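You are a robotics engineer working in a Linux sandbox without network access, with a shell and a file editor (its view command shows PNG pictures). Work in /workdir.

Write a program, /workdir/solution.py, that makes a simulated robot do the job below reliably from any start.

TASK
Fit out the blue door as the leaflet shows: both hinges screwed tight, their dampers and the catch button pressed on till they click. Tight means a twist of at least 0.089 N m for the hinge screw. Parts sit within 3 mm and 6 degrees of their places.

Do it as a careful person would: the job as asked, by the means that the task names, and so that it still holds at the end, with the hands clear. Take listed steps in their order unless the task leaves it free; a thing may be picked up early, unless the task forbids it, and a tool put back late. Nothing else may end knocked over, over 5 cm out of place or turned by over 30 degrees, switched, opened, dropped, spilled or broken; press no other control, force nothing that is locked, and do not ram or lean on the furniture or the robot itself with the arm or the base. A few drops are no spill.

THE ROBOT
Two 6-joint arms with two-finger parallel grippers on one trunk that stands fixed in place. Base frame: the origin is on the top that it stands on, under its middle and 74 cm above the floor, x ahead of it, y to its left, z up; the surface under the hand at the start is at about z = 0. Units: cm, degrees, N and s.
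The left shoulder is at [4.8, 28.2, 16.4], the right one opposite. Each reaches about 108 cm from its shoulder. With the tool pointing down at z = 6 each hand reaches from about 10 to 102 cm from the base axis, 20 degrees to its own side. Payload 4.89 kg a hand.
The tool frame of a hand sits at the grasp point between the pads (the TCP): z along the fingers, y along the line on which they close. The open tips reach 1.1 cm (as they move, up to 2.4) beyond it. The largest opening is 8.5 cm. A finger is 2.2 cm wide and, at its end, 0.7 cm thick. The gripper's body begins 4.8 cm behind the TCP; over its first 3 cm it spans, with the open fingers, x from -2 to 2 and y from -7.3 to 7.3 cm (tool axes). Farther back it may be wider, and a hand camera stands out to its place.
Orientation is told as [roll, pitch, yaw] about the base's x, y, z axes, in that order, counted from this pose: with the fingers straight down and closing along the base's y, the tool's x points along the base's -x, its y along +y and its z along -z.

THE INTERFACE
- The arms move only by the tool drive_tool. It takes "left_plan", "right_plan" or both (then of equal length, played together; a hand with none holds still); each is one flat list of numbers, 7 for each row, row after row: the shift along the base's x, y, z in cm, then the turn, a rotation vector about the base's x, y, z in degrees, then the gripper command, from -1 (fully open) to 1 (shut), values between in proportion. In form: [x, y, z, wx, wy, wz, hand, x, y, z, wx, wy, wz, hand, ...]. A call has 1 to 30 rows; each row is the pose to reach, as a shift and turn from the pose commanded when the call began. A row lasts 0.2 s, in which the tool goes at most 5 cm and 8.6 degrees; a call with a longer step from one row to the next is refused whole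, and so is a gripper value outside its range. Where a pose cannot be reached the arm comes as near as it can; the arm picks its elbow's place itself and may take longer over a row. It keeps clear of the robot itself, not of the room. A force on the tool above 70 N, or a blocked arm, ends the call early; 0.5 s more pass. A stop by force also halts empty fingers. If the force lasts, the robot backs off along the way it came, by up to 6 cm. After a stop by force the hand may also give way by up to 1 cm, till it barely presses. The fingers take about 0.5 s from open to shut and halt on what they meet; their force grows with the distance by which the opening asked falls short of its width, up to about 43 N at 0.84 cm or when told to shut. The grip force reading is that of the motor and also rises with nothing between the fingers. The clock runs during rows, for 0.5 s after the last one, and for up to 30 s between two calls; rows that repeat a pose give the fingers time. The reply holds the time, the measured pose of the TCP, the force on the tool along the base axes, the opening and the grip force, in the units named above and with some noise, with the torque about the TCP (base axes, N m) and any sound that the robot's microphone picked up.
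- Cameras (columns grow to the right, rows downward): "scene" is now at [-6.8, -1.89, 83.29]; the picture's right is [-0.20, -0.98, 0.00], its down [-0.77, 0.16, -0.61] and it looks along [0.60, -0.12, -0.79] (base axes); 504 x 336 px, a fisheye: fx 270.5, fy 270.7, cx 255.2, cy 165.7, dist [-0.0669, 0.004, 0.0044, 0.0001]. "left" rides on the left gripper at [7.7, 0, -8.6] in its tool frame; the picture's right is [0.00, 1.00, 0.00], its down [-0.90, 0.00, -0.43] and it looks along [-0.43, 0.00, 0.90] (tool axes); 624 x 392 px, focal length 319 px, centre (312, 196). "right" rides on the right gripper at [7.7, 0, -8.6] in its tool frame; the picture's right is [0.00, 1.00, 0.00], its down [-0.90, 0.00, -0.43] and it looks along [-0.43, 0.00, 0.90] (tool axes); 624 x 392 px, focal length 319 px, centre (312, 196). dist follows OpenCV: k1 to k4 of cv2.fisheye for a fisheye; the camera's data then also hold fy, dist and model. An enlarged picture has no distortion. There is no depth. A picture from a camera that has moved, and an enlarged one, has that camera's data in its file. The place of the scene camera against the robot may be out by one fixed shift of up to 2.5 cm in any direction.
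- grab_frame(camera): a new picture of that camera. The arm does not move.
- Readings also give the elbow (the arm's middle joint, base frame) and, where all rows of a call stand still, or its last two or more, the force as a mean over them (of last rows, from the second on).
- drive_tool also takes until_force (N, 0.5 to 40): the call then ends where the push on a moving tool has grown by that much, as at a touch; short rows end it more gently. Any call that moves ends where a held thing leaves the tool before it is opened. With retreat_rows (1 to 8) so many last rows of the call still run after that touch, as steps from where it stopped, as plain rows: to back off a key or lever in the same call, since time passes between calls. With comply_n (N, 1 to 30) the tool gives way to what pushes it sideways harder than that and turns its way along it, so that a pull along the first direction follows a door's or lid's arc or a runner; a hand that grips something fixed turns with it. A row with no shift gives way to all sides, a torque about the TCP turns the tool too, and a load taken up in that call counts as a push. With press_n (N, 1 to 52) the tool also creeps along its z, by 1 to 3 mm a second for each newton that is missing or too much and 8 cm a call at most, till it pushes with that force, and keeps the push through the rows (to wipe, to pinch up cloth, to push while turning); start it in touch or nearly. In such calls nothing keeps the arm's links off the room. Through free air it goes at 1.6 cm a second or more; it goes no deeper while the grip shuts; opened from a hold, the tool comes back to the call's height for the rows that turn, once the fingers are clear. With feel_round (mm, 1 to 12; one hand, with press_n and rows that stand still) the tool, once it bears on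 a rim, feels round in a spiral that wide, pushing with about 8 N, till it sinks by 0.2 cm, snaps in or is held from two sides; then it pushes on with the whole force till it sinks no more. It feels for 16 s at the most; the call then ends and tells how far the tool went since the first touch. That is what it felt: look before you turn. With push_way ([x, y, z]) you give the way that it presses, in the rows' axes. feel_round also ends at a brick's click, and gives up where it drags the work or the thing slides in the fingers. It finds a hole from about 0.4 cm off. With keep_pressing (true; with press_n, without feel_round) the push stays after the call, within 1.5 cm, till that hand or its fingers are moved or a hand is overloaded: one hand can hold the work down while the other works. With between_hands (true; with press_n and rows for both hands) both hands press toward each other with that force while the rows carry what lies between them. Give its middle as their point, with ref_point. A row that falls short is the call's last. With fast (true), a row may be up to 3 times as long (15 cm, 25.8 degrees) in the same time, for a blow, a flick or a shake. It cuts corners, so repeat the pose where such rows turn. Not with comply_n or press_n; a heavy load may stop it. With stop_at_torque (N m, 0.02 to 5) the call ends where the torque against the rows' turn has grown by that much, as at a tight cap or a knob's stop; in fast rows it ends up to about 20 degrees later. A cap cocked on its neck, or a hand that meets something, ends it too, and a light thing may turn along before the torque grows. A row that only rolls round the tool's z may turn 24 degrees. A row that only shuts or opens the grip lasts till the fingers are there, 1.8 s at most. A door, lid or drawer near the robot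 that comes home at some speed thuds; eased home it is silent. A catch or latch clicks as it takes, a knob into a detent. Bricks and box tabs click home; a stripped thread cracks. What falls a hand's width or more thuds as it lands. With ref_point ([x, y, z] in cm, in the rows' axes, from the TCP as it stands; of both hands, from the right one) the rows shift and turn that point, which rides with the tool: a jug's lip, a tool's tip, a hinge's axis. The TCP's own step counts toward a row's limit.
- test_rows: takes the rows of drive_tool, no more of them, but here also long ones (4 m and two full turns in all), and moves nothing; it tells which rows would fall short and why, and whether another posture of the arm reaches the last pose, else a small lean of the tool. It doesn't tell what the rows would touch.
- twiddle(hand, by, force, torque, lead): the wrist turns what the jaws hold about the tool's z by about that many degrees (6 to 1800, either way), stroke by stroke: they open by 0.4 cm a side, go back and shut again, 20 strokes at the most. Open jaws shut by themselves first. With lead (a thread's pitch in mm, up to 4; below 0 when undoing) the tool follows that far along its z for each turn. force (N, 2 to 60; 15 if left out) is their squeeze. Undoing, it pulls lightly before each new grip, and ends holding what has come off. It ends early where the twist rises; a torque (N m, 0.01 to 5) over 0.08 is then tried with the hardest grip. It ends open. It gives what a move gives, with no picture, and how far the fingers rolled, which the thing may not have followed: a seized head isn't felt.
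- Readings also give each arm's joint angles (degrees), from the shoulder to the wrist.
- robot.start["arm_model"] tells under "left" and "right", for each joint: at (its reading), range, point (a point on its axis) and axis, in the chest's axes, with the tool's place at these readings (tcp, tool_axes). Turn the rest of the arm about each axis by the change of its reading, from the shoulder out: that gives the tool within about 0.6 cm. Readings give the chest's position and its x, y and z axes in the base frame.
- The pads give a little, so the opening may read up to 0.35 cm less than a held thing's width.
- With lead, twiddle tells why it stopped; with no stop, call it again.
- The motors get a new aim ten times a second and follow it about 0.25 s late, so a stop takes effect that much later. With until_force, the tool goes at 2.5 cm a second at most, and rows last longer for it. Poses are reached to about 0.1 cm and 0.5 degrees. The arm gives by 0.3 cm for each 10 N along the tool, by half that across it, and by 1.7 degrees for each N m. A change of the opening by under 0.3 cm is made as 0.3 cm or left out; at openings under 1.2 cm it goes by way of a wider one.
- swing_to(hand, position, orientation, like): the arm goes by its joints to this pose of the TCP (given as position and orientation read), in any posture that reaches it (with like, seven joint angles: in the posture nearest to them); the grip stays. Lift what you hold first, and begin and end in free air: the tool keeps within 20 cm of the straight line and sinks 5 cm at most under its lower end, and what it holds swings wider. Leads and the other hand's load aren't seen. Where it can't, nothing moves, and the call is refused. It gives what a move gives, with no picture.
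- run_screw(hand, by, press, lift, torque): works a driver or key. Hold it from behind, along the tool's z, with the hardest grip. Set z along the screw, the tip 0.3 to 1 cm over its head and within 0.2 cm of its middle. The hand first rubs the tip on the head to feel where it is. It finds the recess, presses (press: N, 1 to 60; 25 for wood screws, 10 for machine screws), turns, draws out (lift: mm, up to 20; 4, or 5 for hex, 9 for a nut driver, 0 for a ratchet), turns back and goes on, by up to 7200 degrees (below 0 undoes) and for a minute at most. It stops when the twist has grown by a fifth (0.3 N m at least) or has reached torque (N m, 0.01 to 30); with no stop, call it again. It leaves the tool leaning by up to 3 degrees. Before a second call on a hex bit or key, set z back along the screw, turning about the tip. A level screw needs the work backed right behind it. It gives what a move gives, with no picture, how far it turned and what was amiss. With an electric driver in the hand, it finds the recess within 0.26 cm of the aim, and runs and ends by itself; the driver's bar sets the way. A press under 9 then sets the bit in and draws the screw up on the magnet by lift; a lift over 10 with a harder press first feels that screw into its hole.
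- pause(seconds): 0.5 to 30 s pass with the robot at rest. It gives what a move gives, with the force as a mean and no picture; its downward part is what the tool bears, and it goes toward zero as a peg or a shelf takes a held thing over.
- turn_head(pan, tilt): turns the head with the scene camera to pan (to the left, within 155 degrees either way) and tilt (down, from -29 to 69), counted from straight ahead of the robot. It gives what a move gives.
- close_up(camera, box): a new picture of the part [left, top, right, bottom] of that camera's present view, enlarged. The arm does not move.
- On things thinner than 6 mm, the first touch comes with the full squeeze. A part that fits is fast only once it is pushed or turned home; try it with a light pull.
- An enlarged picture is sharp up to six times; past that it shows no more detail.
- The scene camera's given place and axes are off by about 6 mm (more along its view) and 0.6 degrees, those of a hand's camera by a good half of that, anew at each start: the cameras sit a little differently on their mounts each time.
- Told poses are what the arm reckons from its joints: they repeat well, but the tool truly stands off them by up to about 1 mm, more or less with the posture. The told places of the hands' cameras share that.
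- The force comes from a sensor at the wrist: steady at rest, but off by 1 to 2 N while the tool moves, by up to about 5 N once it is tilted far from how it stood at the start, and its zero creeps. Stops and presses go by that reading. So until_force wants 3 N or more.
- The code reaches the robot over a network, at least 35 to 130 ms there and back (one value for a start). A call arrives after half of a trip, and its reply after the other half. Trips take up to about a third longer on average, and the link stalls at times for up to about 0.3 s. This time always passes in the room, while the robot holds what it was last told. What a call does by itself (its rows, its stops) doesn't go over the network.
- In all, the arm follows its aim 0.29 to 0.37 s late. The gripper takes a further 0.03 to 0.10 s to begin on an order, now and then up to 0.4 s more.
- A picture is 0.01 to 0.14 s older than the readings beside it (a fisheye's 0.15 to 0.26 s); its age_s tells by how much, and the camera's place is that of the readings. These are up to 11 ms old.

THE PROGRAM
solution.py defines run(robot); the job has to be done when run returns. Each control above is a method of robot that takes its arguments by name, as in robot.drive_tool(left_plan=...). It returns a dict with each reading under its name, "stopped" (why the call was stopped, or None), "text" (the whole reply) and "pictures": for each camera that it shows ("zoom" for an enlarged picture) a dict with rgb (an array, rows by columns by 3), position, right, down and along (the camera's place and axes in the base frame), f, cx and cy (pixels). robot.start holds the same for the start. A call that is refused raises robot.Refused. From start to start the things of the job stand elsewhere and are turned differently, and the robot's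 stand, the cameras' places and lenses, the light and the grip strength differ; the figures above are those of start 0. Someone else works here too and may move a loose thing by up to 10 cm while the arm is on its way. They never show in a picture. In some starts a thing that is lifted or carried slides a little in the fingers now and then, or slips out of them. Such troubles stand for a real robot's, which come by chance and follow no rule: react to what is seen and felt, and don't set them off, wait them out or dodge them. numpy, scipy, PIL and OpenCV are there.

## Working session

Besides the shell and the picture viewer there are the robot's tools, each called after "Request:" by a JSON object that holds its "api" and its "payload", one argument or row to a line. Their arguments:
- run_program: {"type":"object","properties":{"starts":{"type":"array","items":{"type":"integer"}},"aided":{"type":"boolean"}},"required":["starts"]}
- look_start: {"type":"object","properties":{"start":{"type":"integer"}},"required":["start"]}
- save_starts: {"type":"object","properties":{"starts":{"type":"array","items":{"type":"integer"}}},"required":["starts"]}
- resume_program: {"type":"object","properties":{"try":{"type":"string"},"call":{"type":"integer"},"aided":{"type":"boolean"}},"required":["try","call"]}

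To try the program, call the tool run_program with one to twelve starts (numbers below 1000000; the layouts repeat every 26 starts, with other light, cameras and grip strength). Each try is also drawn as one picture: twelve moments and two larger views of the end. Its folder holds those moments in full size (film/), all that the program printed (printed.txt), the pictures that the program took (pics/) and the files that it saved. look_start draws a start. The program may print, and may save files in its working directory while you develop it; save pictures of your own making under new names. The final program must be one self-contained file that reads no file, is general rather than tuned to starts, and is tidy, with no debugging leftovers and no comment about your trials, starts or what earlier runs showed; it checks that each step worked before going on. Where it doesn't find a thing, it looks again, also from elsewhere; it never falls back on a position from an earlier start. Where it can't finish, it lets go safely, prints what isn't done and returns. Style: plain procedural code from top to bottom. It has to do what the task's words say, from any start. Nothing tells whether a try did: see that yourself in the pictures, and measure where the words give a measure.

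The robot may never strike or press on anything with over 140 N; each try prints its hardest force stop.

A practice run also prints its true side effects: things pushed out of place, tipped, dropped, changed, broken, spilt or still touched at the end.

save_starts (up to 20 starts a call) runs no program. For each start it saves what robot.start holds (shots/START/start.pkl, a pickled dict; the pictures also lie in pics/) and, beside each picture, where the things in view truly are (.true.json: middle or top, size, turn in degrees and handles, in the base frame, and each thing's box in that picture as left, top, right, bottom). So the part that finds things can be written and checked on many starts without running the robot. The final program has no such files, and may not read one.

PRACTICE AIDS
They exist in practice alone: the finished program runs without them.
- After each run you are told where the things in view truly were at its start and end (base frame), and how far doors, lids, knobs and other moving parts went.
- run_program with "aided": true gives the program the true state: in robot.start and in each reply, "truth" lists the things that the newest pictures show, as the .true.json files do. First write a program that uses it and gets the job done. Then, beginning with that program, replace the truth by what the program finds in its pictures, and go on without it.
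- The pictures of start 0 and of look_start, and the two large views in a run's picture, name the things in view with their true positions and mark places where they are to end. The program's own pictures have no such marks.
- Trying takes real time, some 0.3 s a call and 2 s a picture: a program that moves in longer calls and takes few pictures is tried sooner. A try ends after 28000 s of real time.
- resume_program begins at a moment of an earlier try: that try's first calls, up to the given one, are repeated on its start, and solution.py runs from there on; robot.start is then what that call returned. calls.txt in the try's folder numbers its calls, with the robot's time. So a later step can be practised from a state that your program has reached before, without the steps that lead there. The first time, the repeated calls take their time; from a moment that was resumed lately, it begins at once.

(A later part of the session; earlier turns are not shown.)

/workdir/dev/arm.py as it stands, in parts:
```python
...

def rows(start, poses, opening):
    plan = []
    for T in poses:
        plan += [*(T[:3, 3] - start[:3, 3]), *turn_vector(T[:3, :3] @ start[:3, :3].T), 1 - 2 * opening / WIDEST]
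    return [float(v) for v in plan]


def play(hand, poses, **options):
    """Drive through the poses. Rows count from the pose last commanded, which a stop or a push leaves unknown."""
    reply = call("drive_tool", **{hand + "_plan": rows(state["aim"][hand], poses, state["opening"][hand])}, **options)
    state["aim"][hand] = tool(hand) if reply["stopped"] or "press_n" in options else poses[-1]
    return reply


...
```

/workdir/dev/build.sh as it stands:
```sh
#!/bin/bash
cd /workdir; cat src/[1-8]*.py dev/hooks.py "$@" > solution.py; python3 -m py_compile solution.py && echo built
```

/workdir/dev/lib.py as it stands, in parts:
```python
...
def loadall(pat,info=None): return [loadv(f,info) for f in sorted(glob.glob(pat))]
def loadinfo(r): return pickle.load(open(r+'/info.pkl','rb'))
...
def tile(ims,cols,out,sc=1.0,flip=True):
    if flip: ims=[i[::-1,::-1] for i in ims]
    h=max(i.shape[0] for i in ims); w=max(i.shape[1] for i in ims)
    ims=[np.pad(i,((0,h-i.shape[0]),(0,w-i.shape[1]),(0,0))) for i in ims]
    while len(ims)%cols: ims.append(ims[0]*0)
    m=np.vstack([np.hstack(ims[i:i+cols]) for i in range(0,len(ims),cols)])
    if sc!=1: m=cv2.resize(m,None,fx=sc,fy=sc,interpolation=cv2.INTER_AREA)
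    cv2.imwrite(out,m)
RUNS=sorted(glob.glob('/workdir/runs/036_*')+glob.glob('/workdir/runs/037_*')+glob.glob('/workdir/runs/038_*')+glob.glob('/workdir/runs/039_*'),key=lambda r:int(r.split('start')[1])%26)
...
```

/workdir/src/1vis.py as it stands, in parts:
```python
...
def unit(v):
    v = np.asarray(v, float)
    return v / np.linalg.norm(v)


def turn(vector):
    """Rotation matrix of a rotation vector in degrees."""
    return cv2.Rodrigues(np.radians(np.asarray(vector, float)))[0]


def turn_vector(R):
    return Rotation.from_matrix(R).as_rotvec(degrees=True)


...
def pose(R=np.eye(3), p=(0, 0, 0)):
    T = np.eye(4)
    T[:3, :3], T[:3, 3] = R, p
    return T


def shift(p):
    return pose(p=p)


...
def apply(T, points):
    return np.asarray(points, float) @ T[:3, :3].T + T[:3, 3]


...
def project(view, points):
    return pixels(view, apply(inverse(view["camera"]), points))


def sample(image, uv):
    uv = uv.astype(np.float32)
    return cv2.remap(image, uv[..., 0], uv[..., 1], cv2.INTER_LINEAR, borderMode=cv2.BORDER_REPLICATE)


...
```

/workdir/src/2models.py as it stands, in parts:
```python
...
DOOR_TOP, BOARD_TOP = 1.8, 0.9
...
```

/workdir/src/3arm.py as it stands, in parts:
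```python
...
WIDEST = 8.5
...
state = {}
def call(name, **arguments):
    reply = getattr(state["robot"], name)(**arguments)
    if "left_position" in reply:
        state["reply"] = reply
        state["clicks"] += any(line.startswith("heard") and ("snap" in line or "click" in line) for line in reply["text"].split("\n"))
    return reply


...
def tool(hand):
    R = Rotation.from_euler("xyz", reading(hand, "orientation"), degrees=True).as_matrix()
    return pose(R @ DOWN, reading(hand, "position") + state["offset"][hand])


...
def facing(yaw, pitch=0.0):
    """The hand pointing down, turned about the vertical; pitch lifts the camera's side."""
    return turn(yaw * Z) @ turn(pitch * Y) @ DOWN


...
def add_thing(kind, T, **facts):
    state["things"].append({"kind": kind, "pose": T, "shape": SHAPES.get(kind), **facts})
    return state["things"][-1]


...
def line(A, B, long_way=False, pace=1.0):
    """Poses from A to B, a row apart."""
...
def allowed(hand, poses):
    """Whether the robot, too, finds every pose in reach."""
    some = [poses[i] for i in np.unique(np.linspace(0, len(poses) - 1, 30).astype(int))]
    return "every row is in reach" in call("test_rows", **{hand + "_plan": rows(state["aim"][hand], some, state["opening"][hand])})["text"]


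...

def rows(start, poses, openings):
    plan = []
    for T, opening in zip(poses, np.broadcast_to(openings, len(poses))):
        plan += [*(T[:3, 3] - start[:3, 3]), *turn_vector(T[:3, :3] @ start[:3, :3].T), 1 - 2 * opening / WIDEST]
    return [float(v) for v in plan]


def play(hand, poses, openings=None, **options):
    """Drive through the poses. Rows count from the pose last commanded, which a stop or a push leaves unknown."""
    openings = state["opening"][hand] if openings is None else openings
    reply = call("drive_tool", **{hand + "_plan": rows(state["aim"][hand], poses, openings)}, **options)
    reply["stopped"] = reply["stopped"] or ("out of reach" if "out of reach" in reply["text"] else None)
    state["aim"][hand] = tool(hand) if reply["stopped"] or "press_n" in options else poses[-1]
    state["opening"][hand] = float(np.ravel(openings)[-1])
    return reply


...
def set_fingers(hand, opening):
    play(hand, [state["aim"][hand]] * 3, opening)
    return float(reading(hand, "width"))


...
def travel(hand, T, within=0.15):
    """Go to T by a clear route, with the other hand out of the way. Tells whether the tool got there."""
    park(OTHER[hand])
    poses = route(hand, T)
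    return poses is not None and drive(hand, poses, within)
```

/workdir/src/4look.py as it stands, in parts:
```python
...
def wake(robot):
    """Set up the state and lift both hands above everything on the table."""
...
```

```bash
cd /workdir; sed -n '140,230p' runs/041_start1/log.txt | sed 's/|  *\(left\|right\) joints allow.*//' | sed 's/ Tq \[[^]]*\]//; s/ J \[[^]]*\]//' | cut -c1-190
```

```text
246 see_hinge l t 285.6 n 7  p [42.74  0.91 16.52] o [0.0, 1.7, 80.4] F [-0.1, 0.0, -0.3] w 2.2 g 0.0 
located hinge [31.994 -0.759  2.799] from [31.968 -0.838  2.843] tilt 18.0 share 0.6936636380803479
PLAN hinge {'cost': -1.62, 'contact': [-0.0, -0.0, 2.0], 'width': 1.4, 'opening': 2.4, 'up': [0.0, -0.0, 1.0], 'rough': False, 'gap': 0.6, 'hand': 'left', 'direct': True} 0.05928060484148113
248 take_hinge l t 289.9 n 3  p [42.73  0.91 16.52] o [0.0, 1.7, 80.4] F [0.3, -0.1, -0.2] w 2.47 g 0.1 
250 take_hinge l t 291.9 n 6  p [32.14 -0.08  7.98] o [0.0, 0.2, 80.3] F [0.9, -0.3, 0.0] w 2.47 g 0.1 
hover [-0.018  0.009  0.   ] 0.015983914841685754 share 0.7207690085891748
252 take_hinge l t 293.4 n 3  p [32.13  0.    7.28] o [0.0, 0.2, 80.3] F [0.5, -0.2, 0.3] w 2.47 g 0.0 
253 take_hinge l t 297.6 n 18 {'until_force': 5} p [32.15  0.    5.46] o [0.0, 0.2, 80.3] F [0.2, -0.3, -0.1] w 2.47 g 0.0 
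254 take_hinge l t 299.1 n 3  p [32.15  0.    5.46] o [0.0, 0.2, 80.3] F [0.5, 0.2, 0.7] w 1.48 g 45.8 
255 take_hinge l t 300.6 n 4  p [32.14 -0.01  7.97] o [0.1, 0.2, 80.3] F [-0.1, -0.3, -1.2] w 1.48 g 45.9 
257 set_hinge l t 304.4 n 15  p [52.43  1.61  8.31] o [0.0, -18.2, -0.2] F [1.0, -0.8, -1.4] w 1.48 g 45.4 
track door [ 0.004 -0.032  0.   ] -0.12 share 0.7656111222551021
load hinge [-0.014 -0.008  0.015] [-0.133 -0.158  0.145] share 0.7087729551308913
260 set_hinge l t 306.9 n 4  p [48.9   1.67  7.86] o [-0.3, -17.8, -0.1] F [1.9, -0.4, -1.2] w 1.48 g 45.9 
261 set_hinge l t 308.2 n 3  p [48.85  1.61  6.37] o [-0.3, -17.8, -0.1] F [1.2, -0.4, -0.7] w 1.48 g 46.2 
262 set_hinge l t 312.2 n 18 {'until_force': 6} p [48.89  1.61  4.83] o [-0.2, -17.8, -0.1] F [1.2, -0.6, 0.5] w 1.48 g 45.7 | stopped in row 17 (left hand): the force on the tool changed by
entry [ 0.022 -0.02   0.008]
263 set_hinge l t 313.6 n 3  p [48.89  1.61  4.83] o [-0.2, -17.8, -0.1] F [1.1, -0.4, 0.0] w 2.2 g 0.0 
264 set_hinge l t 315.1 n 4  p [48.89  1.62  7.85] o [-0.2, -17.8, -0.1] F [1.4, -0.4, -0.9] w 2.2 g 0.0 
266 check_hinge l t 319.6 n 18  p [52.82  3.86 35.  ] o [3.6, -10.4, -15.3] F [0.6, -0.5, -0.2] w 2.2 g 0.0 
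267 check_hinge l t 323.7 n 17  p [60.57  8.16 19.94] o [-0.1, 4.0, -45.0] F [0.0, -0.6, 0.0] w 2.2 g 0.1 
270 check_hinge l t 327.1 n 13  p [48.1  -0.3  34.97] o [0.0, -3.5, -45.0] F [0.5, -0.4, -0.4] w 2.2 g 0.2 
271 check_hinge l t 330.2 n 12  p [41.92 -4.53 21.56] o [0.2, -7.6, -44.9] F [0.5, -0.4, -0.3] w 2.2 g 0.0 
274 check_hinge l t 333.4 n 12  p [58.84 -9.75 18.03] o [-0.3, 25.1, -0.4] F [-1.3, 0.3, -0.2] w 2.2 g 0.0 
track door [0.019 0.012 0.   ] 0.08 share 0.4749432148888401
measured hinge [ 0.016 -0.014  0.037] [-0.108 -0.312 -0.07 ] share 0.6198177026908372
277 see_hinge l t 338.5 n 14  p [33.71 28.05 14.41] o [-0.2, 11.4, -0.2] F [-0.1, -0.4, 0.0] w 2.2 g 0.0 
280 see_hinge l t 340.8 n 7  p [27.59 11.46 17.44] o [0.0, -11.4, -0.2] F [1.1, 0.1, -0.5] w 2.2 g 0.0 
283 see_hinge l t 343.2 n 8  p [38.89 11.53 12.97] o [-0.2, 34.2, -0.3] F [-1.2, 0.4, -0.2] w 2.2 g 0.1 
located hinge [27.954 16.944  1.865] from [27.95  16.951  1.885] tilt 18.0 share 0.6347237814506234
PLAN hinge {'cost': -0.72, 'contact': [0.0, -0.0, 2.3], 'width': 1.4, 'opening': 2.4, 'up': [-0.0, -0.0, 1.0], 'rough': False, 'gap': 0.6, 'hand': 'left', 'direct': True} 0.02238871816050285
285 take_hinge l t 347.9 n 3  p [38.88 11.53 12.97] o [-0.1, 34.2, -0.3] F [-1.3, 0.2, -0.8] w 2.47 g 0.0 
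SETBACK take
301 see_hinge l t 352.4 n 7  p [33.71 28.06 14.37] o [-0.1, 11.5, -0.3] F [-0.2, -0.2, -0.5] w 2.47 g 0.1 
304 see_hinge l t 354.7 n 7  p [27.52 11.45 17.48] o [-0.2, -11.6, -0.2] F [1.1, -0.1, -0.6] w 2.47 g 0.2 
307 see_hinge l t 357.2 n 8  p [38.83 11.52 12.95] o [-0.1, 34.4, -0.3] F [-1.0, 0.1, 0.1] w 2.47 g 0.0 
located hinge [27.946 16.958  1.859] from [27.954 16.944  1.865] tilt 18.0 share 0.6567180121941382
PLAN hinge {'cost': -0.72, 'contact': [-0.0, -0.0, 2.3], 'width': 1.4, 'opening': 2.4, 'up': [0.0, 0.0, 1.0], 'rough': False, 'gap': 0.6, 'hand': 'left', 'direct': True} 0.040674364846378756
309 take_hinge l t 361.6 n 3  p [38.83 11.52 12.95] o [-0.1, 34.4, -0.3] F [-1.4, 0.0, -0.2] w 2.47 g 0.0 
311 take_hinge l t 364.0 n 8  p [27.19 17.11  7.33] o [0.0, -0.1, -11.9] F [0.7, -0.5, 0.1] w 2.47 g 0.0 
hover [-0.029 -0.018  0.   ] 0.4466252156229559 share 0.6212957438596395
313 take_hinge l t 365.4 n 3  p [27.14 17.03  6.59] o [0.0, -0.1, -11.4] F [0.7, -0.4, 0.0] w 2.47 g 0.0 
314 take_hinge l t 366.5 n 2  p [27.24 17.08  6.62] o [0.0, -0.1, -11.4] F [0.5, -0.3, 0.2] w 2.47 g 0.1 
315 take_hinge l t 370.8 n 18 {'until_force': 5} p [27.28 17.06  4.86] o [0.0, -0.1, -11.4] F [0.4, -0.2, -0.2] w 2.47 g 0.1 
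316 take_hinge l t 372.2 n 3  p [27.28 17.06  4.86] o [0.0, -0.1, -11.4] F [0.3, -0.5, 0.1] w 1.52 g 46.4 
317 take_hinge l t 373.7 n 4  p [27.26 17.12  7.35] o [0.0, 0.0, -11.4] F [0.4, -0.2, -1.7] w 1.52 g 46.1 
319 set_hinge l t 377.1 n 13  p [36.96 -0.47  8.02] o [9.6, 2.0, -102.5] F [0.8, -0.4, -1.1] w 1.52 g 46.1 
320 set_hinge l t 380.4 n 13  p [ 45.15 -15.36   8.66] o [0.2, 18.0, -179.9] F [1.2, -0.2, -1.5] w 1.52 g 45.7 
track door [-0.104 -0.066  0.   ] -0.15 share 0.6841092559397425
load hinge [-0.003 -0.    -0.013] [-0.13   0.201  0.223] share 0.5962884838553808
323 set_hinge l t 383.3 n 4  p [ 48.58 -15.43   8.15] o [0.1, 18.0, -179.9] F [1.0, -0.6, -1.2] w 1.52 g 45.1 
324 set_hinge l t 384.6 n 3  p [ 48.62 -15.45   6.6 ] o [0.1, 18.0, -179.9] F [1.9, -0.8, -1.1] w 1.52 g 45.8 
325 set_hinge l t 385.7 n 2  p [ 48.53 -15.5    6.59] o [-0.3, 17.8, 179.5] F [1.8, -0.4, -1.6] w 1.52 g 46.4 
326 set_hinge l t 389.6 n 18 {'until_force': 6} p [ 48.57 -15.46   5.16] o [-0.2, 17.5, 179.5] F [2.0, -0.6, 0.0] w 1.52 g 45.9 | stopped in row 17 (left hand): the force on the tool changed
entry [0.027 0.011 0.074]
327 set_hinge l t 391.1 n 3  p [ 48.58 -15.46   5.16] o [-0.2, 17.5, 179.5] F [1.7, -0.5, -0.6] w 2.2 g 0.1 
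328 set_hinge l t 392.6 n 4  p [ 48.57 -15.46   8.15] o [-0.2, 17.5, 179.5] F [1.7, -0.2, -1.0] w 2.2 g 0.1 
330 check_hinge l t 394.7 n 7  p [47.53 -3.96 20.82] o [0.2, -2.0, 179.4] F [0.1, -0.5, -0.5] w 2.2 g 0.0 
333 check_hinge l t 398.6 n 15  p [ 35.59 -21.14  19.17] o [0.1, 11.6, -90.7] F [1.3, 0.4, 0.8] w 2.2 g 0.0 
336 check_hinge l t 401.4 n 10  p [ 52.36 -30.09  18.55] o [-0.3, 18.3, -135.6] F [1.6, 0.2, 0.4] w 2.2 g 0.1 
track door [ 0.075 -0.044  0.   ] -0.01 share 0.4859246215862586
measured hinge [-0.037  0.012  0.098] [-0.38  -0.161  0.006] share 0.6352653073719714
339 see_screw l t 426.1 n 12  p [43.38 14.74 28.62] o [8.1, 2.4, -61.6] F [1.2, -0.3, 0.0] w 2.2 g 0.0 
340 see_screw l t 429.1 n 12  p [36.   51.98 36.99] o [0.1, -0.1, 0.0] F [0.6, -0.6, 0.1] w 2.2 g 0.0 
342 see_screw r t 432.5 n 13  p [ 50.68 -24.18   9.84] o [0.0, 11.4, -0.1] F [-0.1, -0.4, -0.3] w 8.51 g 0.0 
345 see_screw r t 434.5 n 6  p [ 46.44 -37.32  12.91] o [0.0, -11.5, -0.1] F [0.9, -0.2, 0.1] w 8.51 g 0.0 
348 see_screw r t 437.1 n 8  p [ 53.97 -37.37   8.46] o [-0.4, 34.3, -0.2] F [-0.2, 1.1, -1.5] w 8.51 g 0.0 
located screw [ 44.972 -32.783   1.791] from [ 44.978 -32.776   1.761] tilt 2.0 share 0.5149015897990908
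track screw board [ 0. -0.  0.] -0.05 share 0.7604413466661378
PLAN screw {'cost': -1.62, 'contact': [-0.0, 0.0, 2.18], 'width': 0.88, 'opening': 1.88, 'up': [0.0, -0.04, 1.0], 'rough': False, 'gap': 0.6, 'hand': 'right', 'direct': True} 2.1588967721842
350 take_screw r t 448.7 n 3  p [ 53.96 -37.37   8.46] o [-0.4, 34.3, -0.2] F [-0.1, 1.3, -1.3] w 1.94 g 0.1 
352 take_screw r t 450.8 n 7  p [ 44.98 -32.99   7.13] o [2.0, 0.0, -0.4] F [1.1, -0.3, 0.1] w 1.94 g 0.1 
hover [0.005 0.007 0.   ] 0.03679809741626199 share 0.6590636870582296
354 take_screw r t 452.2 n 3  p [ 44.98 -32.98   6.4 ] o [2.0, 0.0, -0.4] F [0.6, -0.1, 0.7] w 1.94 g 0.0 
355 take_screw r t 453.3 n 2  p [ 44.96 -32.9    6.28] o [2.0, 0.0, 0.1] F [0.7, 0.5, 0.3] w 1.94 g 0.1 
356 take_screw r t 457.5 n 18 {'until_force': 5} p [ 44.99 -32.81   4.49] o [2.0, 0.0, 0.1] F [0.3, -0.2, 0.6] w 1.94 g 0.0 
357 take_screw r t 459.0 n 3  p [ 44.99 -32.81   4.51] o [2.0, 0.0, 0.1] F [0.6, -0.2, 0.3] w 0.91 g 45.8 
358 take_screw r t 460.5 n 4  p [ 45.   -32.9    7.03] o [2.0, 0.0, 0.1] F [0.1, -0.1, -0.3] w 0.91 g 45.7 
360 set_screw r t 464.1 n 14  p [45.71  0.68  8.87] o [0.1, -0.5, -90.1] F [0.8, -1.1, 0.2] w 0.91 g 45.7 
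track door [-0.069  0.07   0.   ] 0.14 share 0.5467218659317084
load screw [ 0.01  -0.008  0.006] [-0.221  0.148 -0.001] share 0.44697098492359855
load slid screw [-0.218 -0.041  0.369] [3.049 1.784 0.455] share 0.5594655796705545
load slid screw [ 0.018 -0.03  -0.003] [ 3.088  1.01  -0.115] share 0.5713163355507798
363 set_screw r t 466.3 n 4  p [45.59  4.32  8.39] o [3.2, -1.8, -90.1] F [-0.1, 0.0, 0.6] w 0.91 g 46.0 
364 set_screw r t 467.7 n 4  p [45.61  4.32  5.92] o [3.2, -1.8, -90.1] F [0.8, -0.6, 0.5] w 0.91 g 45.5 
365 set_screw r t 468.8 n 2  p [45.66  4.2   5.82] o [2.6, -1.6, -90.1] F [-0.1, -0.6, 0.8] w 0.91 g 45.4 
366 set_screw r t 469.9 n 2  p [45.49  4.29  5.91] o [3.2, -1.8, -90.6] F [0.5, -0.4, 0.3] w 0.91 g 46.0 
367 set_screw r t 471.8 n 10 {'until_force': 6} p [45.5   4.29  5.37] o [3.2, -1.8, -90.6] F [0.4, 0.2, 0.0] w 0.87 g 45.5 | stopped in row 7 (right hand): the force on the tool changed by a
entry [-0.101  0.041 -0.003]
368 set_screw r t 473.3 n 3  p [45.6   4.29  5.34] o [3.2, -1.8, -90.6] F [0.6, -0.5, 0.8] w 1.56 g 0.0 
369 set_screw r t 474.8 n 4  p [45.59  4.32  8.37] o [3.2, -1.8, -90.6] F [0.4, -0.3, -0.3] w 1.56 g 0.0 
```

```bash
cd /workdir; cat dev/lib.py dev/show.py; ls runs/041_start1/*.pkl | head -70 | xargs -n1 basename | tr '\n' ' '
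```

```text
# offline: load final-style modules
import pickle, glob, os, sys, time
import numpy as np, cv2
np.set_printoptions(suppress=True,linewidth=200,precision=3)
for _f in sorted(glob.glob('/workdir/src/[1-8]*.py')): exec(compile(open(_f).read(),_f,'exec'))
def record(view,rgb): pass
def note(*a): pass
def tag(t): pass
def loadv(f,info=None):
    d=pickle.load(open(f,'rb')); d['rgb']=cv2.imdecode(d['jpg'],1)[...,::-1].copy(); d['tones']=tones(d['rgb']); d['slopes']={}; d['file']=f
    if info and '_over' in f:
        d['tool']=shift(info['offset'][d['hand']])@d['tool']; d['camera']=d['tool']@info['mount'][d['hand']]
    return d
def loadall(pat,info=None): return [loadv(f,info) for f in sorted(glob.glob(pat))]
def loadinfo(r): return pickle.load(open(r+'/info.pkl','rb'))
def bgr(view,gain=1.0,up=1): return cv2.resize(np.clip(view['rgb'][...,::-1]*float(gain),0,255).astype(np.uint8),None,fx=up,fy=up,interpolation=cv2.INTER_CUBIC)
def draw(view,model,W,im=None,col=(0,255,0),step=0.06,up=1,gain=1.0):
    if im is None: im=bgr(view,gain,up)
    T=inverse(view['camera'])@W
    pts,n,d=contour(model,T,view,step)
    for u in pixels(view,apply(T,pts)):
        u=(u+0.5)*up-0.5
        x,y=int(round(u[0])),int(round(u[1]))
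        im[y:y+1+(up>1),x:x+1+(up>1)]=col
    return im
def tile(ims,cols,out,sc=1.0,flip=True):
    if flip: ims=[i[::-1,::-1] for i in ims]
    h=max(i.shape[0] for i in ims); w=max(i.shape[1] for i in ims)
    ims=[np.pad(i,((0,h-i.shape[0]),(0,w-i.shape[1]),(0,0))) for i in ims]
    while len(ims)%cols: ims.append(ims[0]*0)
    m=np.vstack([np.hstack(ims[i:i+cols]) for i in range(0,len(ims),cols)])
    if sc!=1: m=cv2.resize(m,None,fx=sc,fy=sc,interpolation=cv2.INTER_AREA)
    cv2.imwrite(out,m)
RUNS=sorted(glob.glob('/workdir/runs/036_*')+glob.glob('/workdir/runs/037_*')+glob.glob('/workdir/runs/038_*')+glob.glob('/workdir/runs/039_*'),key=lambda r:int(r.split('start')[1])%26)
def layout(r): return int(r.split('start')[1])%26
def truthpose(t): return pose(turn((t['yaw']+90)*Z),[*t['centre'][:2],0])
import sys,os
from dbg import *
out=sys.argv[1]; cols=int(sys.argv[2]); fs=sys.argv[3:]
ims=[]
for f in fs:
    v=loadv(f); im=np.clip(v['rgb'][...,::-1]*float(os.environ.get('GAIN',1.3)),0,255).astype(np.uint8)
    if not os.environ.get('NOFLIP'): im=np.ascontiguousarray(im[::-1,::-1])
    cv2.putText(im,os.path.basename(f)[:-4],(4,14),0,0.45,(0,255,255),1); ims.append(im)
tile(ims,cols,out,float(os.environ.get('SC',1)))
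v001_over.pkl v002_over.pkl v003_over.pkl v004_over.pkl v005_over.pkl v006_over.pkl v007_over.pkl v008_over.pkl v009_over.pkl v010_over.pkl v011_over.pkl v012_over.pkl v013_cal.pkl v014_cal.pkl v015_cal.pkl v016_cal.pkl v017_cal.pkl v018_cal.pkl v019_cal.pkl v020_cal.pkl v021_cal.pkl v022_cal.pkl v023_cal.pkl v024_cal.pkl v025_cal.pkl v026_cal.pkl v027_cal.pkl v028_cal.pkl v029_cal.pkl v030_cal.pkl v031_see_hinge.pkl v032_see_hinge.pkl v033_see_hinge.pkl v034_see_hinge.pkl v035_see_hinge.pkl v036_see_hinge.pkl v037_see_damper.pkl v038_see_damper.pkl v039_see_damper.pkl v040_see_damper.pkl v041_see_damper.pkl v042_see_damper.pkl v043_see_button.pkl v044_see_button.pkl v045_see_button.pkl v046_see_screw.pkl v047_see_screw.pkl v048_see_screw.pkl v049_see_screw.pkl v050_see_screw.pkl v051_see_screw.pkl v052_see_screw.pkl v053_see_screw.pkl v054_see_screw.pkl v055_see_screw.pkl v056_see_screw.pkl v057_see_screw.pkl v058_see_screw.pkl v059_see_screw.pkl v060_see_screw.pkl v061_see_screw.pkl v062_see_screw.pkl v063_see_screw.pkl v064_see_screw.pkl v065_see_screw.pkl v066_see_screw.pkl v067_see_hinge.pkl v068_see_hinge.pkl v069_see_hinge.pkl v070_take_hinge.pkl 
```

```bash
cd /workdir; python3 - <<'EOF'
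import re
s=open('src/3arm.py').read()
s=s.replace('''    plan = []
    for T, opening in zip(poses, np.broadcast_to(openings, len(poses))):
        plan += [*(T[:3, 3] - start[:3, 3]), *turn_vector(T[:3, :3] @ start[:3, :3].T), 1 - 2 * opening / WIDEST]
    return [float(v) for v in plan]
''','''    """The rows that lead from start through the poses; their turns run on past half a turn."""
    plan = [np.zeros(7)]
    for T in poses:
        vector = turn_vector(T[:3, :3] @ start[:3, :3].T)
        if np.linalg.norm(vector - plan[-1][3:6]) > 180:
            vector -= 360 * unit(vector)
        plan.append(np.r_[T[:3, 3] - start[:3, 3], vector, 1 - 2 * opening / WIDEST])
    return np.array(plan[1:])
''').replace("def rows(start, poses, openings):","def rows(start, poses, opening):")
s=s.replace('''    return "every row is in reach" in call("test_rows", **{hand + "_plan": rows(state["aim"][hand], some, state["opening"][hand])})["text"]''',
'''    plan = rows(state["aim"][hand], some, state["opening"][hand])
    plan = plan[np.linalg.norm(plan[:, 3:6], axis=1) < 300]
    return "every row is in reach" in call("test_rows", **{hand + "_plan": plan.ravel().tolist()})["text"]''')
s=s.replace('''def play(hand, poses, openings=None, **options):''','''def play(hand, poses, **options):''')
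s=s.replace('''    openings = state["opening"][hand] if openings is None else openings
    reply = call("drive_tool", **{hand + "_plan": rows(state["aim"][hand], poses, openings)}, **options)
''','''    reply = call("drive_tool", **{hand + "_plan": rows(state["aim"][hand], poses, state["opening"][hand]).ravel().tolist()}, **options)
''').replace('''    state["opening"][hand] = float(np.ravel(openings)[-1])
''','')
s=s.replace('''    play(hand, [state["aim"][hand]] * 3, opening)
''','''    state["opening"][hand] = opening
    play(hand, [state["aim"][hand]] * 3)
''')
open('src/3arm.py','w').write(s)
EOF
cat > dev/p1.py <<'EOF'

def run(robot):
    wake(robot)
    add_thing("door", pose(turn(0*Z), [36, 0, DOOR_TOP]))
    h = "right"
    set_fingers(h, 1.4)
    rng = np.random.default_rng(0)
    def err(T):
        A = tool(h)
        return np.r_[apply(A, 2.5 * Z) - apply(T, 2.5 * Z), turn_vector(A[:3, :3] @ T[:3, :3].T)].round(2)
    for mode in ("plain", "pos", "full", "half"):
        for i in range(8):
            T = pose(facing(rng.uniform(-100, 100), rng.uniform(-1, 1) * 35 * (i % 2)), [46 + rng.uniform(-4, 4), rng.uniform(-12, 8), 12])
            travel(h, shift([rng.uniform(-3, 3), rng.uniform(-3, 3), 3.5]) @ T, 1)
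            out = []
            for z0, z1 in ((None, 3), (3, 1.6), (1.6, 0.6), (0.6, 0.0)):
                E = shift(z1 * Z) @ T
                if z0 is None:
                    play(h, line(state["aim"][h], E, pace=0.5) + [E, E])
                else:
                    A, M = state["aim"][h], tool(h)
                    if z0 < 3:
                        if mode == "pos": state["aim"][h] = shift(apply(M, 2.5 * Z) - apply(A, 2.5 * Z)) @ A
                        if mode == "half": state["aim"][h] = shift(0.6 * (apply(M, 2.5 * Z) - apply(A, 2.5 * Z))) @ A
                        if mode == "full": state["aim"][h] = M
                    play(h, [shift(z * Z) @ T for z in np.linspace(z0, z1, 6)[1:]] + [E, E])
                out.append(err(E))
            print(mode, *out)
            state["aim"][h] = tool(h)
    T = state["aim"][h]
    for i in range(6):
        play(h, [T, T]); print("still", err(T))
    for d in (X, Y):
      for i in list(range(1, 8)) + list(range(6, -1, -1)):
        E = shift(0.03 * i * d) @ T
        play(h, [E, E]); print("step", d, i, err(E))
EOF
dev/build.sh dev/p1.py
```

```text
built
```

Request:
{"api": "run_program", "payload": {
  "starts": [1]
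}}

```text
start 1: the program ran to its end; ended at 410 s after 237 calls; force stops 0; side effects: none; picture: runs/043_start1/film.png
truly, at the start (base frame, cm): top-box door middle [36.5, -6.8, 0.9], turned -90.0 degrees; concealed hinge middle [21.4, 30.2, 1.7], turned 41.0 degrees; concealed hinge middle [28.0, 17.0, 1.9], turned 78.0 degrees; hinge screw middle [43.7, -24.2, 1.2], turned 156.0 degrees; hinge screw middle [45.0, -32.8, 1.8], turned -90.0 degrees; hinge screw middle [52.8, -19.7, 0.3], turned -6.0 degrees; hinge screw middle [42.7, -40.3, 1.2], turned -105.0 degrees; soft-close damper middle [40.8, 24.3, 1.9], turned -73.0 degrees; soft-close damper middle [39.5, 16.9, 1.9], turned 111.0 degrees; catch button middle [42.2, -30.4, 1.9], turned -177.0 degrees; screw parts board middle [36.0, -34.5, 1.0], turned -90.0 degrees; stubby screwdriver middle [30.0, -36.0, 2.6], turned -90.0 degrees; hinge leaflet middle [62.7, 30.4, 13.3], turned -89.0 degrees; hinge parts board middle [33.9, 25.4, 1.1], turned -93.0 degrees
truly, at the end (base frame, cm): top-box door middle [36.5, -6.8, 0.9], turned -90.0 degrees; concealed hinge middle [28.0, 17.0, 1.9], turned 78.0 degrees; hinge screw middle [43.7, -24.2, 1.2], turned 156.0 degrees; hinge screw middle [52.8, -19.7, 0.3], turned -6.0 degrees; soft-close damper middle [40.8, 24.3, 1.9], turned -73.0 degrees; soft-close damper middle [39.5, 16.9, 1.9], turned 111.0 degrees; hinge parts board middle [33.9, 25.4, 1.1], turned -93.0 degrees; hinge leaflet middle [62.7, 30.4, 13.3], turned -89.0 degrees; screw parts board middle [36.0, -34.5, 1.0], turned -90.0 degrees; stubby screwdriver middle [30.0, -36.0, 2.6], turned -90.0 degrees
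0.    0.08 -0.16  0.08] [ 0.03  0.03  0.01  0.08 -0.16  0.08] [-0.05 -0.01  0.09  0.08 -0.16  0.08]
half [-0.04 -0.07 -0.05  0.05  0.19 -0.26] [ 0.03 -0.03 -0.02  0.05  0.19 -0.26] [ 0.03  0.    0.01  0.05  0.19 -0.26] [-0.07 -0.04 -0.03  0.05  0.19 -0.26]
half [ 0.06  0.   -0.07  0.09 -0.31  0.39] [ 0.05  0.03 -0.05  0.11 -0.22  0.35] [ 0.06  0.05  0.05  0.11 -0.22  0.35] [-0.02 -0.02 -0.03  0.11 -0.22  0.35]
half [ 0.    0.03  0.   -0.03  0.22 -0.24] [-0.04 -0.    0.05 -0.03  0.22 -0.24] [-0.03  0.01 -0.05 -0.03  0.22 -0.24] [ 0.05  0.05  0.03 -0.03  0.22 -0.24]
half [-0.04 -0.04 -0.04 -0.09  0.01  0.04] [-0.02 -0.01 -0.04 -0.09  0.01  0.04] [ 0.02 -0.    0.05 -0.09  0.01  0.04] [ 0.02  0.01 -0.05 -0.09  0.01  0.04]
still [0.01 0.   0.01 0.   0.   0.  ]
still [0. 0. 0. 0. 0. 0.]
still [0.   0.   0.01 0.   0.   0.  ]
still [0.   0.   0.01 0.   0.   0.  ]
still [0. 0. 0. 0. 0. 0.]
still [0.   0.   0.01 0.   0.   0.  ]
step [1. 0. 0.] 1 [-0.03  0.    0.    0.    0.    0.  ]
step [1. 0. 0.] 2 [-0.06  0.    0.    0.    0.    0.  ]
step [1. 0. 0.] 3 [-0.09  0.    0.01  0.    0.    0.  ]
step [1. 0. 0.] 4 [-0.01 -0.03  0.    0.    0.    0.  ]
step [1. 0. 0.] 5 [-0.04 -0.03  0.    0.    0.    0.  ]
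step [1. 0. 0.] 6 [-0.07 -0.03  0.    0.    0.    0.  ]
step [1. 0. 0.] 7 [ 0.03  0.01 -0.02  0.    0.    0.  ]
step [1. 0. 0.] 6 [ 0.06  0.01 -0.02  0.    0.    0.  ]
step [1. 0. 0.] 5 [-0.04 -0.06 -0.02  0.    0.    0.  ]
step [1. 0. 0.] 4 [ 0.   -0.06 -0.02  0.    0.    0.  ]
step [1. 0. 0.] 3 [ 0.02 -0.06 -0.02  0.    0.    0.  ]
step [1. 0. 0.] 2 [-0.03 -0.09  0.    0.    0.    0.  ]
step [1. 0. 0.] 1 [ 0.   -0.09  0.    0.    0.    0.  ]
step [1. 0. 0.] 0 [ 0.03 -0.09  0.    0.    0.    0.  ]
step [0. 1. 0.] 1 [-0.02 -0.03 -0.01  0.    0.    0.  ]
step [0. 1. 0.] 2 [-0.02 -0.06 -0.01  0.    0.    0.  ]
step [0. 1. 0.] 3 [-0.02 -0.09 -0.01  0.    0.    0.  ]
step [0. 1. 0.] 4 [-0.03 -0.12 -0.01  0.    0.    0.  ]
step [0. 1. 0.] 5 [-0.04 -0.05 -0.03  0.    0.    0.  ]
step [0. 1. 0.] 6 [-0.04 -0.08 -0.02  0.    0.    0.  ]
step [0. 1. 0.] 7 [-0.04 -0.11 -0.02  0.    0.    0.  ]
step [0. 1. 0.] 6 [-0.04 -0.08 -0.02  0.    0.    0.  ]
step [0. 1. 0.] 5 [-0.04 -0.05 -0.02  0.    0.    0.  ]
step [0. 1. 0.] 4 [-0.04 -0.02 -0.02  0.    0.    0.  ]
step [0. 1. 0.] 3 [-0.01 -0.09 -0.04  0.    0.    0.  ]
step [0. 1. 0.] 2 [-0.01 -0.05 -0.04  0.    0.    0.  ]
step [0. 1. 0.] 1 [-0.01 -0.02 -0.04  0.    0.    0.  ]
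step [0. 1. 0.] 0 [-0.01  0.01 -0.04  0.    0.    0.  ]
```

```bash
cd /workdir; grep -E "^(plain|pos|full)" runs/043_start1/printed.txt | tr -s ' ' | cut -c1-200
```

```text
plain [ 0.02 0. 0.04 0.05 -0.09 -0.09] [ 0.08 -0.02 0.03 0.05 -0.09 -0.09] [ 0.04 0.02 0.01 0.05 -0.09 -0.09] [-0.03 -0.04 0.03 0.05 -0.09 -0.09]
plain [ 0.08 0.05 -0.01 -0.07 -0.1 0. ] [ 0.08 0.06 0.01 -0.07 -0.1 0. ] [ 0.04 0.04 -0.03 -0.07 -0.1 0. ] [ 0.05 0.07 0.02 -0.07 -0.1 0. ]
plain [ 0.01 -0.09 0.01 -0.16 0.16 -0.18] [ 0.03 -0.09 -0.04 -0.16 0.16 -0.18] [ 0.01 -0.07 -0.05 -0.16 0.16 -0.18] [ 0.03 -0.07 -0.05 -0.16 0.16 -0.18]
plain [-0.06 0.04 0.06 -0.04 -0.21 0.27] [-0.05 0.07 0.02 -0.04 -0.21 0.27] [-0.05 0.06 0.01 -0.04 -0.21 0.27] [-0.04 0.05 0.03 -0.04 -0.21 0.27]
plain [ 0.01 -0. 0. -0.17 0.14 0.02] [-0. -0.04 -0.02 -0.17 0.14 0.02] [-0.01 -0.02 -0.03 -0.17 0.14 0.02] [ 0.03 -0.03 -0.01 -0.17 0.14 0.02]
plain [-0.01 0.03 -0.01 0.06 -0.24 -0. ] [-0.03 0.01 -0.02 0.06 -0.24 -0. ] [-0.02 0.02 -0.02 0.06 -0.24 -0. ] [ 0.02 0.03 -0.01 0.06 -0.24 -0. ]
plain [-0.08 -0.02 0.02 0.11 0.29 0.03] [-0.09 -0.02 0.02 0.11 0.29 0.03] [-0.05 -0.02 -0.04 0.11 0.29 0.03] [-0.08 -0. -0.01 0.11 0.29 0.03]
plain [ 0.06 -0.01 0.03 0.02 -0.05 0.04] [ 0.05 0.01 0.03 0.02 -0.05 0.04] [ 0.07 0.02 0.05 0.02 -0.05 0.04] [ 0.06 0.01 0. 0.02 -0.05 0.04]
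pos [ 0. 0.01 -0.01 -0.1 -0.01 -0. ] [ 0. -0.03 0.03 -0.1 -0.01 -0. ] [ 0.02 0.01 -0.02 -0.1 -0.01 -0. ] [-0.03 -0.01 -0.02 -0.1 -0.01 -0. ]
pos [-0.04 -0.02 0.05 -0.09 0.03 -0.16] [-0. 0.01 0.01 -0.01 -0.02 -0.12] [-0. 0.02 0.06 -0.01 -0.02 -0.12] [-0.03 -0.01 -0.03 -0.01 -0.02 -0.12]
pos [ 0. -0.03 0.02 0. 0. 0.19] [0.08 0. 0.01 0. 0. 0.19] [-0.02 -0.02 -0.04 0. 0. 0.19] [-0.02 -0.03 0.01 0. 0. 0.19]
pos [ 0.03 0.02 0.02 0. -0.1 -0.25] [ 0.01 0.02 0.02 -0.04 -0.02 -0.2 ] [ 0.03 0.05 0.01 0. -0.1 -0.25] [-0.08 -0.06 -0. -0.04 -0.02 -0.2 ]
pos [ 0.05 0.03 -0.05 -0.1 0.02 -0.18] [ 0.04 0.03 -0.01 -0.1 0.02 -0.08] [-0.01 0. -0.06 -0.1 0.02 -0.08] [-0.03 -0.01 0.08 -0.1 0.02 -0.08]
pos [ 0.03 -0.01 -0.02 -0.2 -0.3 -0.1 ] [ 0.06 0.04 0.02 -0.2 -0.3 -0.1 ] [ 0. -0.01 -0.09 -0.2 -0.3 -0.1 ] [-0.04 -0.02 0.02 -0.2 -0.3 -0.1 ]
pos [ 0.05 -0.01 -0.04 -0.13 -0.07 -0.13] [-0.01 -0.04 0.05 -0.13 -0.07 -0.13] [-0.01 -0.02 -0.02 -0.13 -0.07 -0.13] [ 0.02 0.04 -0.01 -0.13 -0.07 -0.13]
pos [ 0.02 0.03 0.07 -0.36 -0.22 0.28] [ 0.03 0.03 0.02 -0.36 -0.22 0.28] [-0.02 -0.01 0.03 -0.36 -0.22 0.28] [-0.03 -0.01 -0.06 -0.36 -0.22 0.28]
full [ 0.03 -0. 0.04 0.13 -0.06 -0.15] [ 0.03 -0.01 0.01 0.13 -0.06 -0.15] [ 0.06 0.01 0.04 -0.31 -0.32 -0.15] [-0.01 -0. -0.04 0.16 -0.15 -0.15]
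full [-0.03 -0.01 0.01 -0. -0.1 0.27] [-0.03 -0.01 0.03 -0. -0.1 0.27] [ 0.03 0.01 0.02 -0. -0.1 0.27] [-0.06 0. -0. -0. -0.1 -0.23]
full [ 0.03 -0.08 -0.06 0.2 -0.01 0.3 ] [ 0.07 -0.04 -0.01 0.2 -0.01 0.3 ] [-0.04 0.06 -0.03 0.3 -0.01 -0.2 ] [ 0.05 -0.03 0.05 -0.21 -0.19 -0.2 ]
full [-0.01 0.05 -0.08 -0.07 -0.07 0.21] [-0.03 0.03 -0.06 -0.07 -0.07 0.21] [ 0. 0.01 0.01 -0.07 -0.07 0.21] [-0.01 -0.04 0. -0.07 -0.07 -0.29]
full [ 0.03 0.03 0.03 -0.12 -0.39 0.14] [ 0.04 0.03 0.01 -0.04 -0.45 0.14] [-0.04 -0. 0.01 0.24 0.21 0.14] [-0.02 -0. 0.04 -0.17 0.1 -0.26]
full [ 0.04 -0.07 -0.09 -0.16 0.13 0.21] [ 0.08 -0.05 -0.04 -0.16 0.13 0.21] [ 0. 0.03 -0.01 0.03 -0.39 -0.26] [-0. 0.06 0. 0.38 0.3 0.21]
full [-0.03 -0.01 -0.02 -0.36 -0.04 -0.04] [-0.02 -0. 0.01 -0.36 -0.04 -0.04] [ 0.01 -0.08 -0.04 0.09 0.18 -0.04] [ 0.01 0.03 0.02 0.09 0.18 -0.04]
full [-0.02 -0.01 0.04 -0.03 -0.49 0.11] [-0.07 -0.02 0.01 -0.03 -0.49 0.11] [0.04 0. 0.02 0.25 0.21 0.12] [ 0.04 0.04 0.01 -0.24 -0.01 0.08]
```

```bash
cd /workdir
cd dev; cat > t.py <<'EOF'
from lib import *
ims=[]
for r in (RUNS[1],RUNS[4],RUNS[9],RUNS[20]):
    info=loadinfo(r); print(info.keys())
    vs=loadall(r+'/v*_cal.pkl')
    v=vs[8]
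    D=[t for t in info['things'] if t['kind']=='door'][0]['pose'] if 'things' in info else info['door']
    v['tool']=shift(info['offset'][v['hand']])@v['tool']; v['camera']=v['tool']@info['mount'][v['hand']]
    # rectify
    g=np.mgrid[-13:13:0.06,-16:16:0.06]; P=np.dstack([g[0],g[1],0*g[0]])
    im=sample(v['rgb'][...,::-1].copy(),project(v,apply(D,P)))
    for x in range(-3,4):
        cv2.line(im,(0,int((x+13)/.06)),(120,int((x+13)/.06)),(0,255,255) if x else (0,0,255),1)
    for y in range(-8,9,2):
        cv2.line(im,(int((y+16)/.06),150),(int((y+16)/.06),170),(0,255,255) if y else (0,0,255),1)
    ims.append(im)
tile(ims,2,'/tmp/a.png',flip=False)
EOF
OMP_NUM_THREADS=1 python3 t.py
```

```text
dict_keys(['mount', 'offset', 'door', 'truth', 'parts'])Traceback (most recent call last):
  File "/workdir/dev/t.py", line 6, in <module>
    v=vs[8]
      ~~^^^
IndexError: list index out of range
```

View /tmp/a.png

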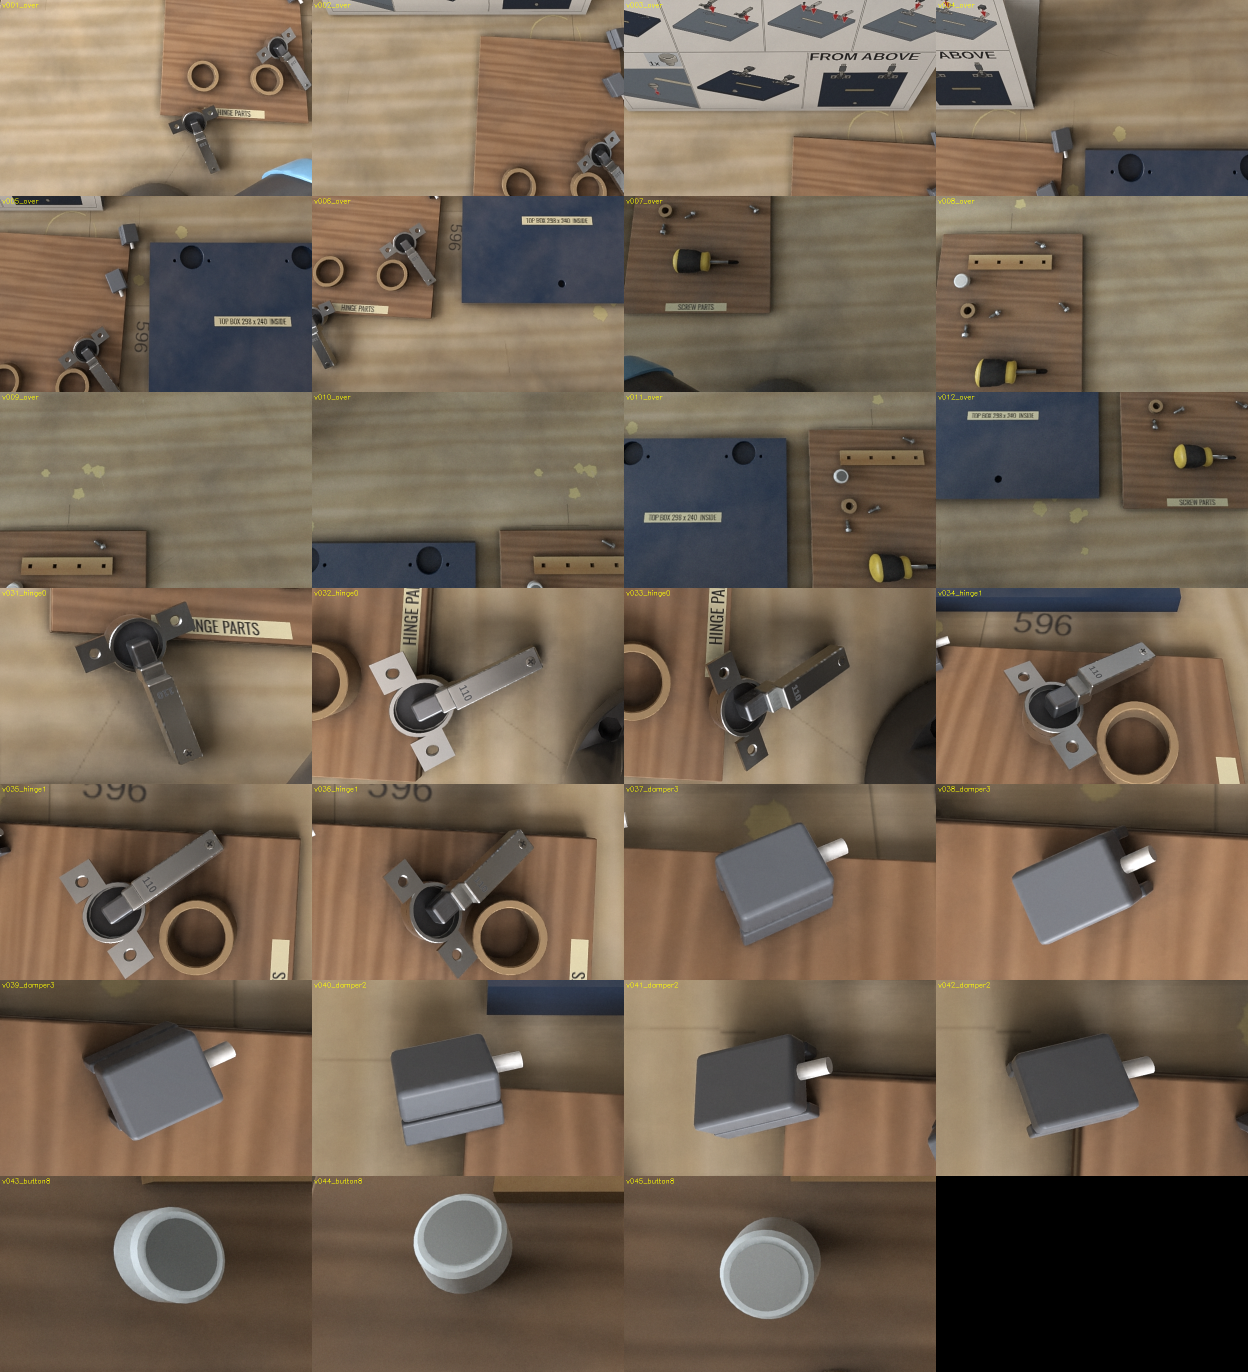

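```bash
cd /workdir/dev; cat > t.py <<'EOF'
from lib import *
ims=[]
for r in RUNS[:26:3]:
    info=loadinfo(r)
    vs=loadall(r+'/v*_over.pkl',info)
    D=info['door']
    v=min(vs,key=lambda v:np.linalg.norm(project(v,D[:3,3])-[312,196]))
    g=np.mgrid[-4:4:0.04,-9:9:0.04]; P=np.dstack([g[0],g[1],0*g[0]])
    im=sample(v['rgb'][...,::-1].copy(),project(v,apply(D,P)))
    for x in range(-3,4):
        cv2.line(im,(0,int((x+4)/.04)),(50,int((x+4)/.04)),(0,255,255) if x else (0,0,255),1)
    for y in range(-8,9,2):
        cv2.line(im,(int((y+9)/.04),0),(int((y+9)/.04),20),(0,255,255) if y else (0,0,255),1)
    ims.append(im)
tile(ims,3,'/tmp/b.png',flip=False)
EOF
OMP_NUM_THREADS=1 python3 t.py
```

```text
(no output)
```

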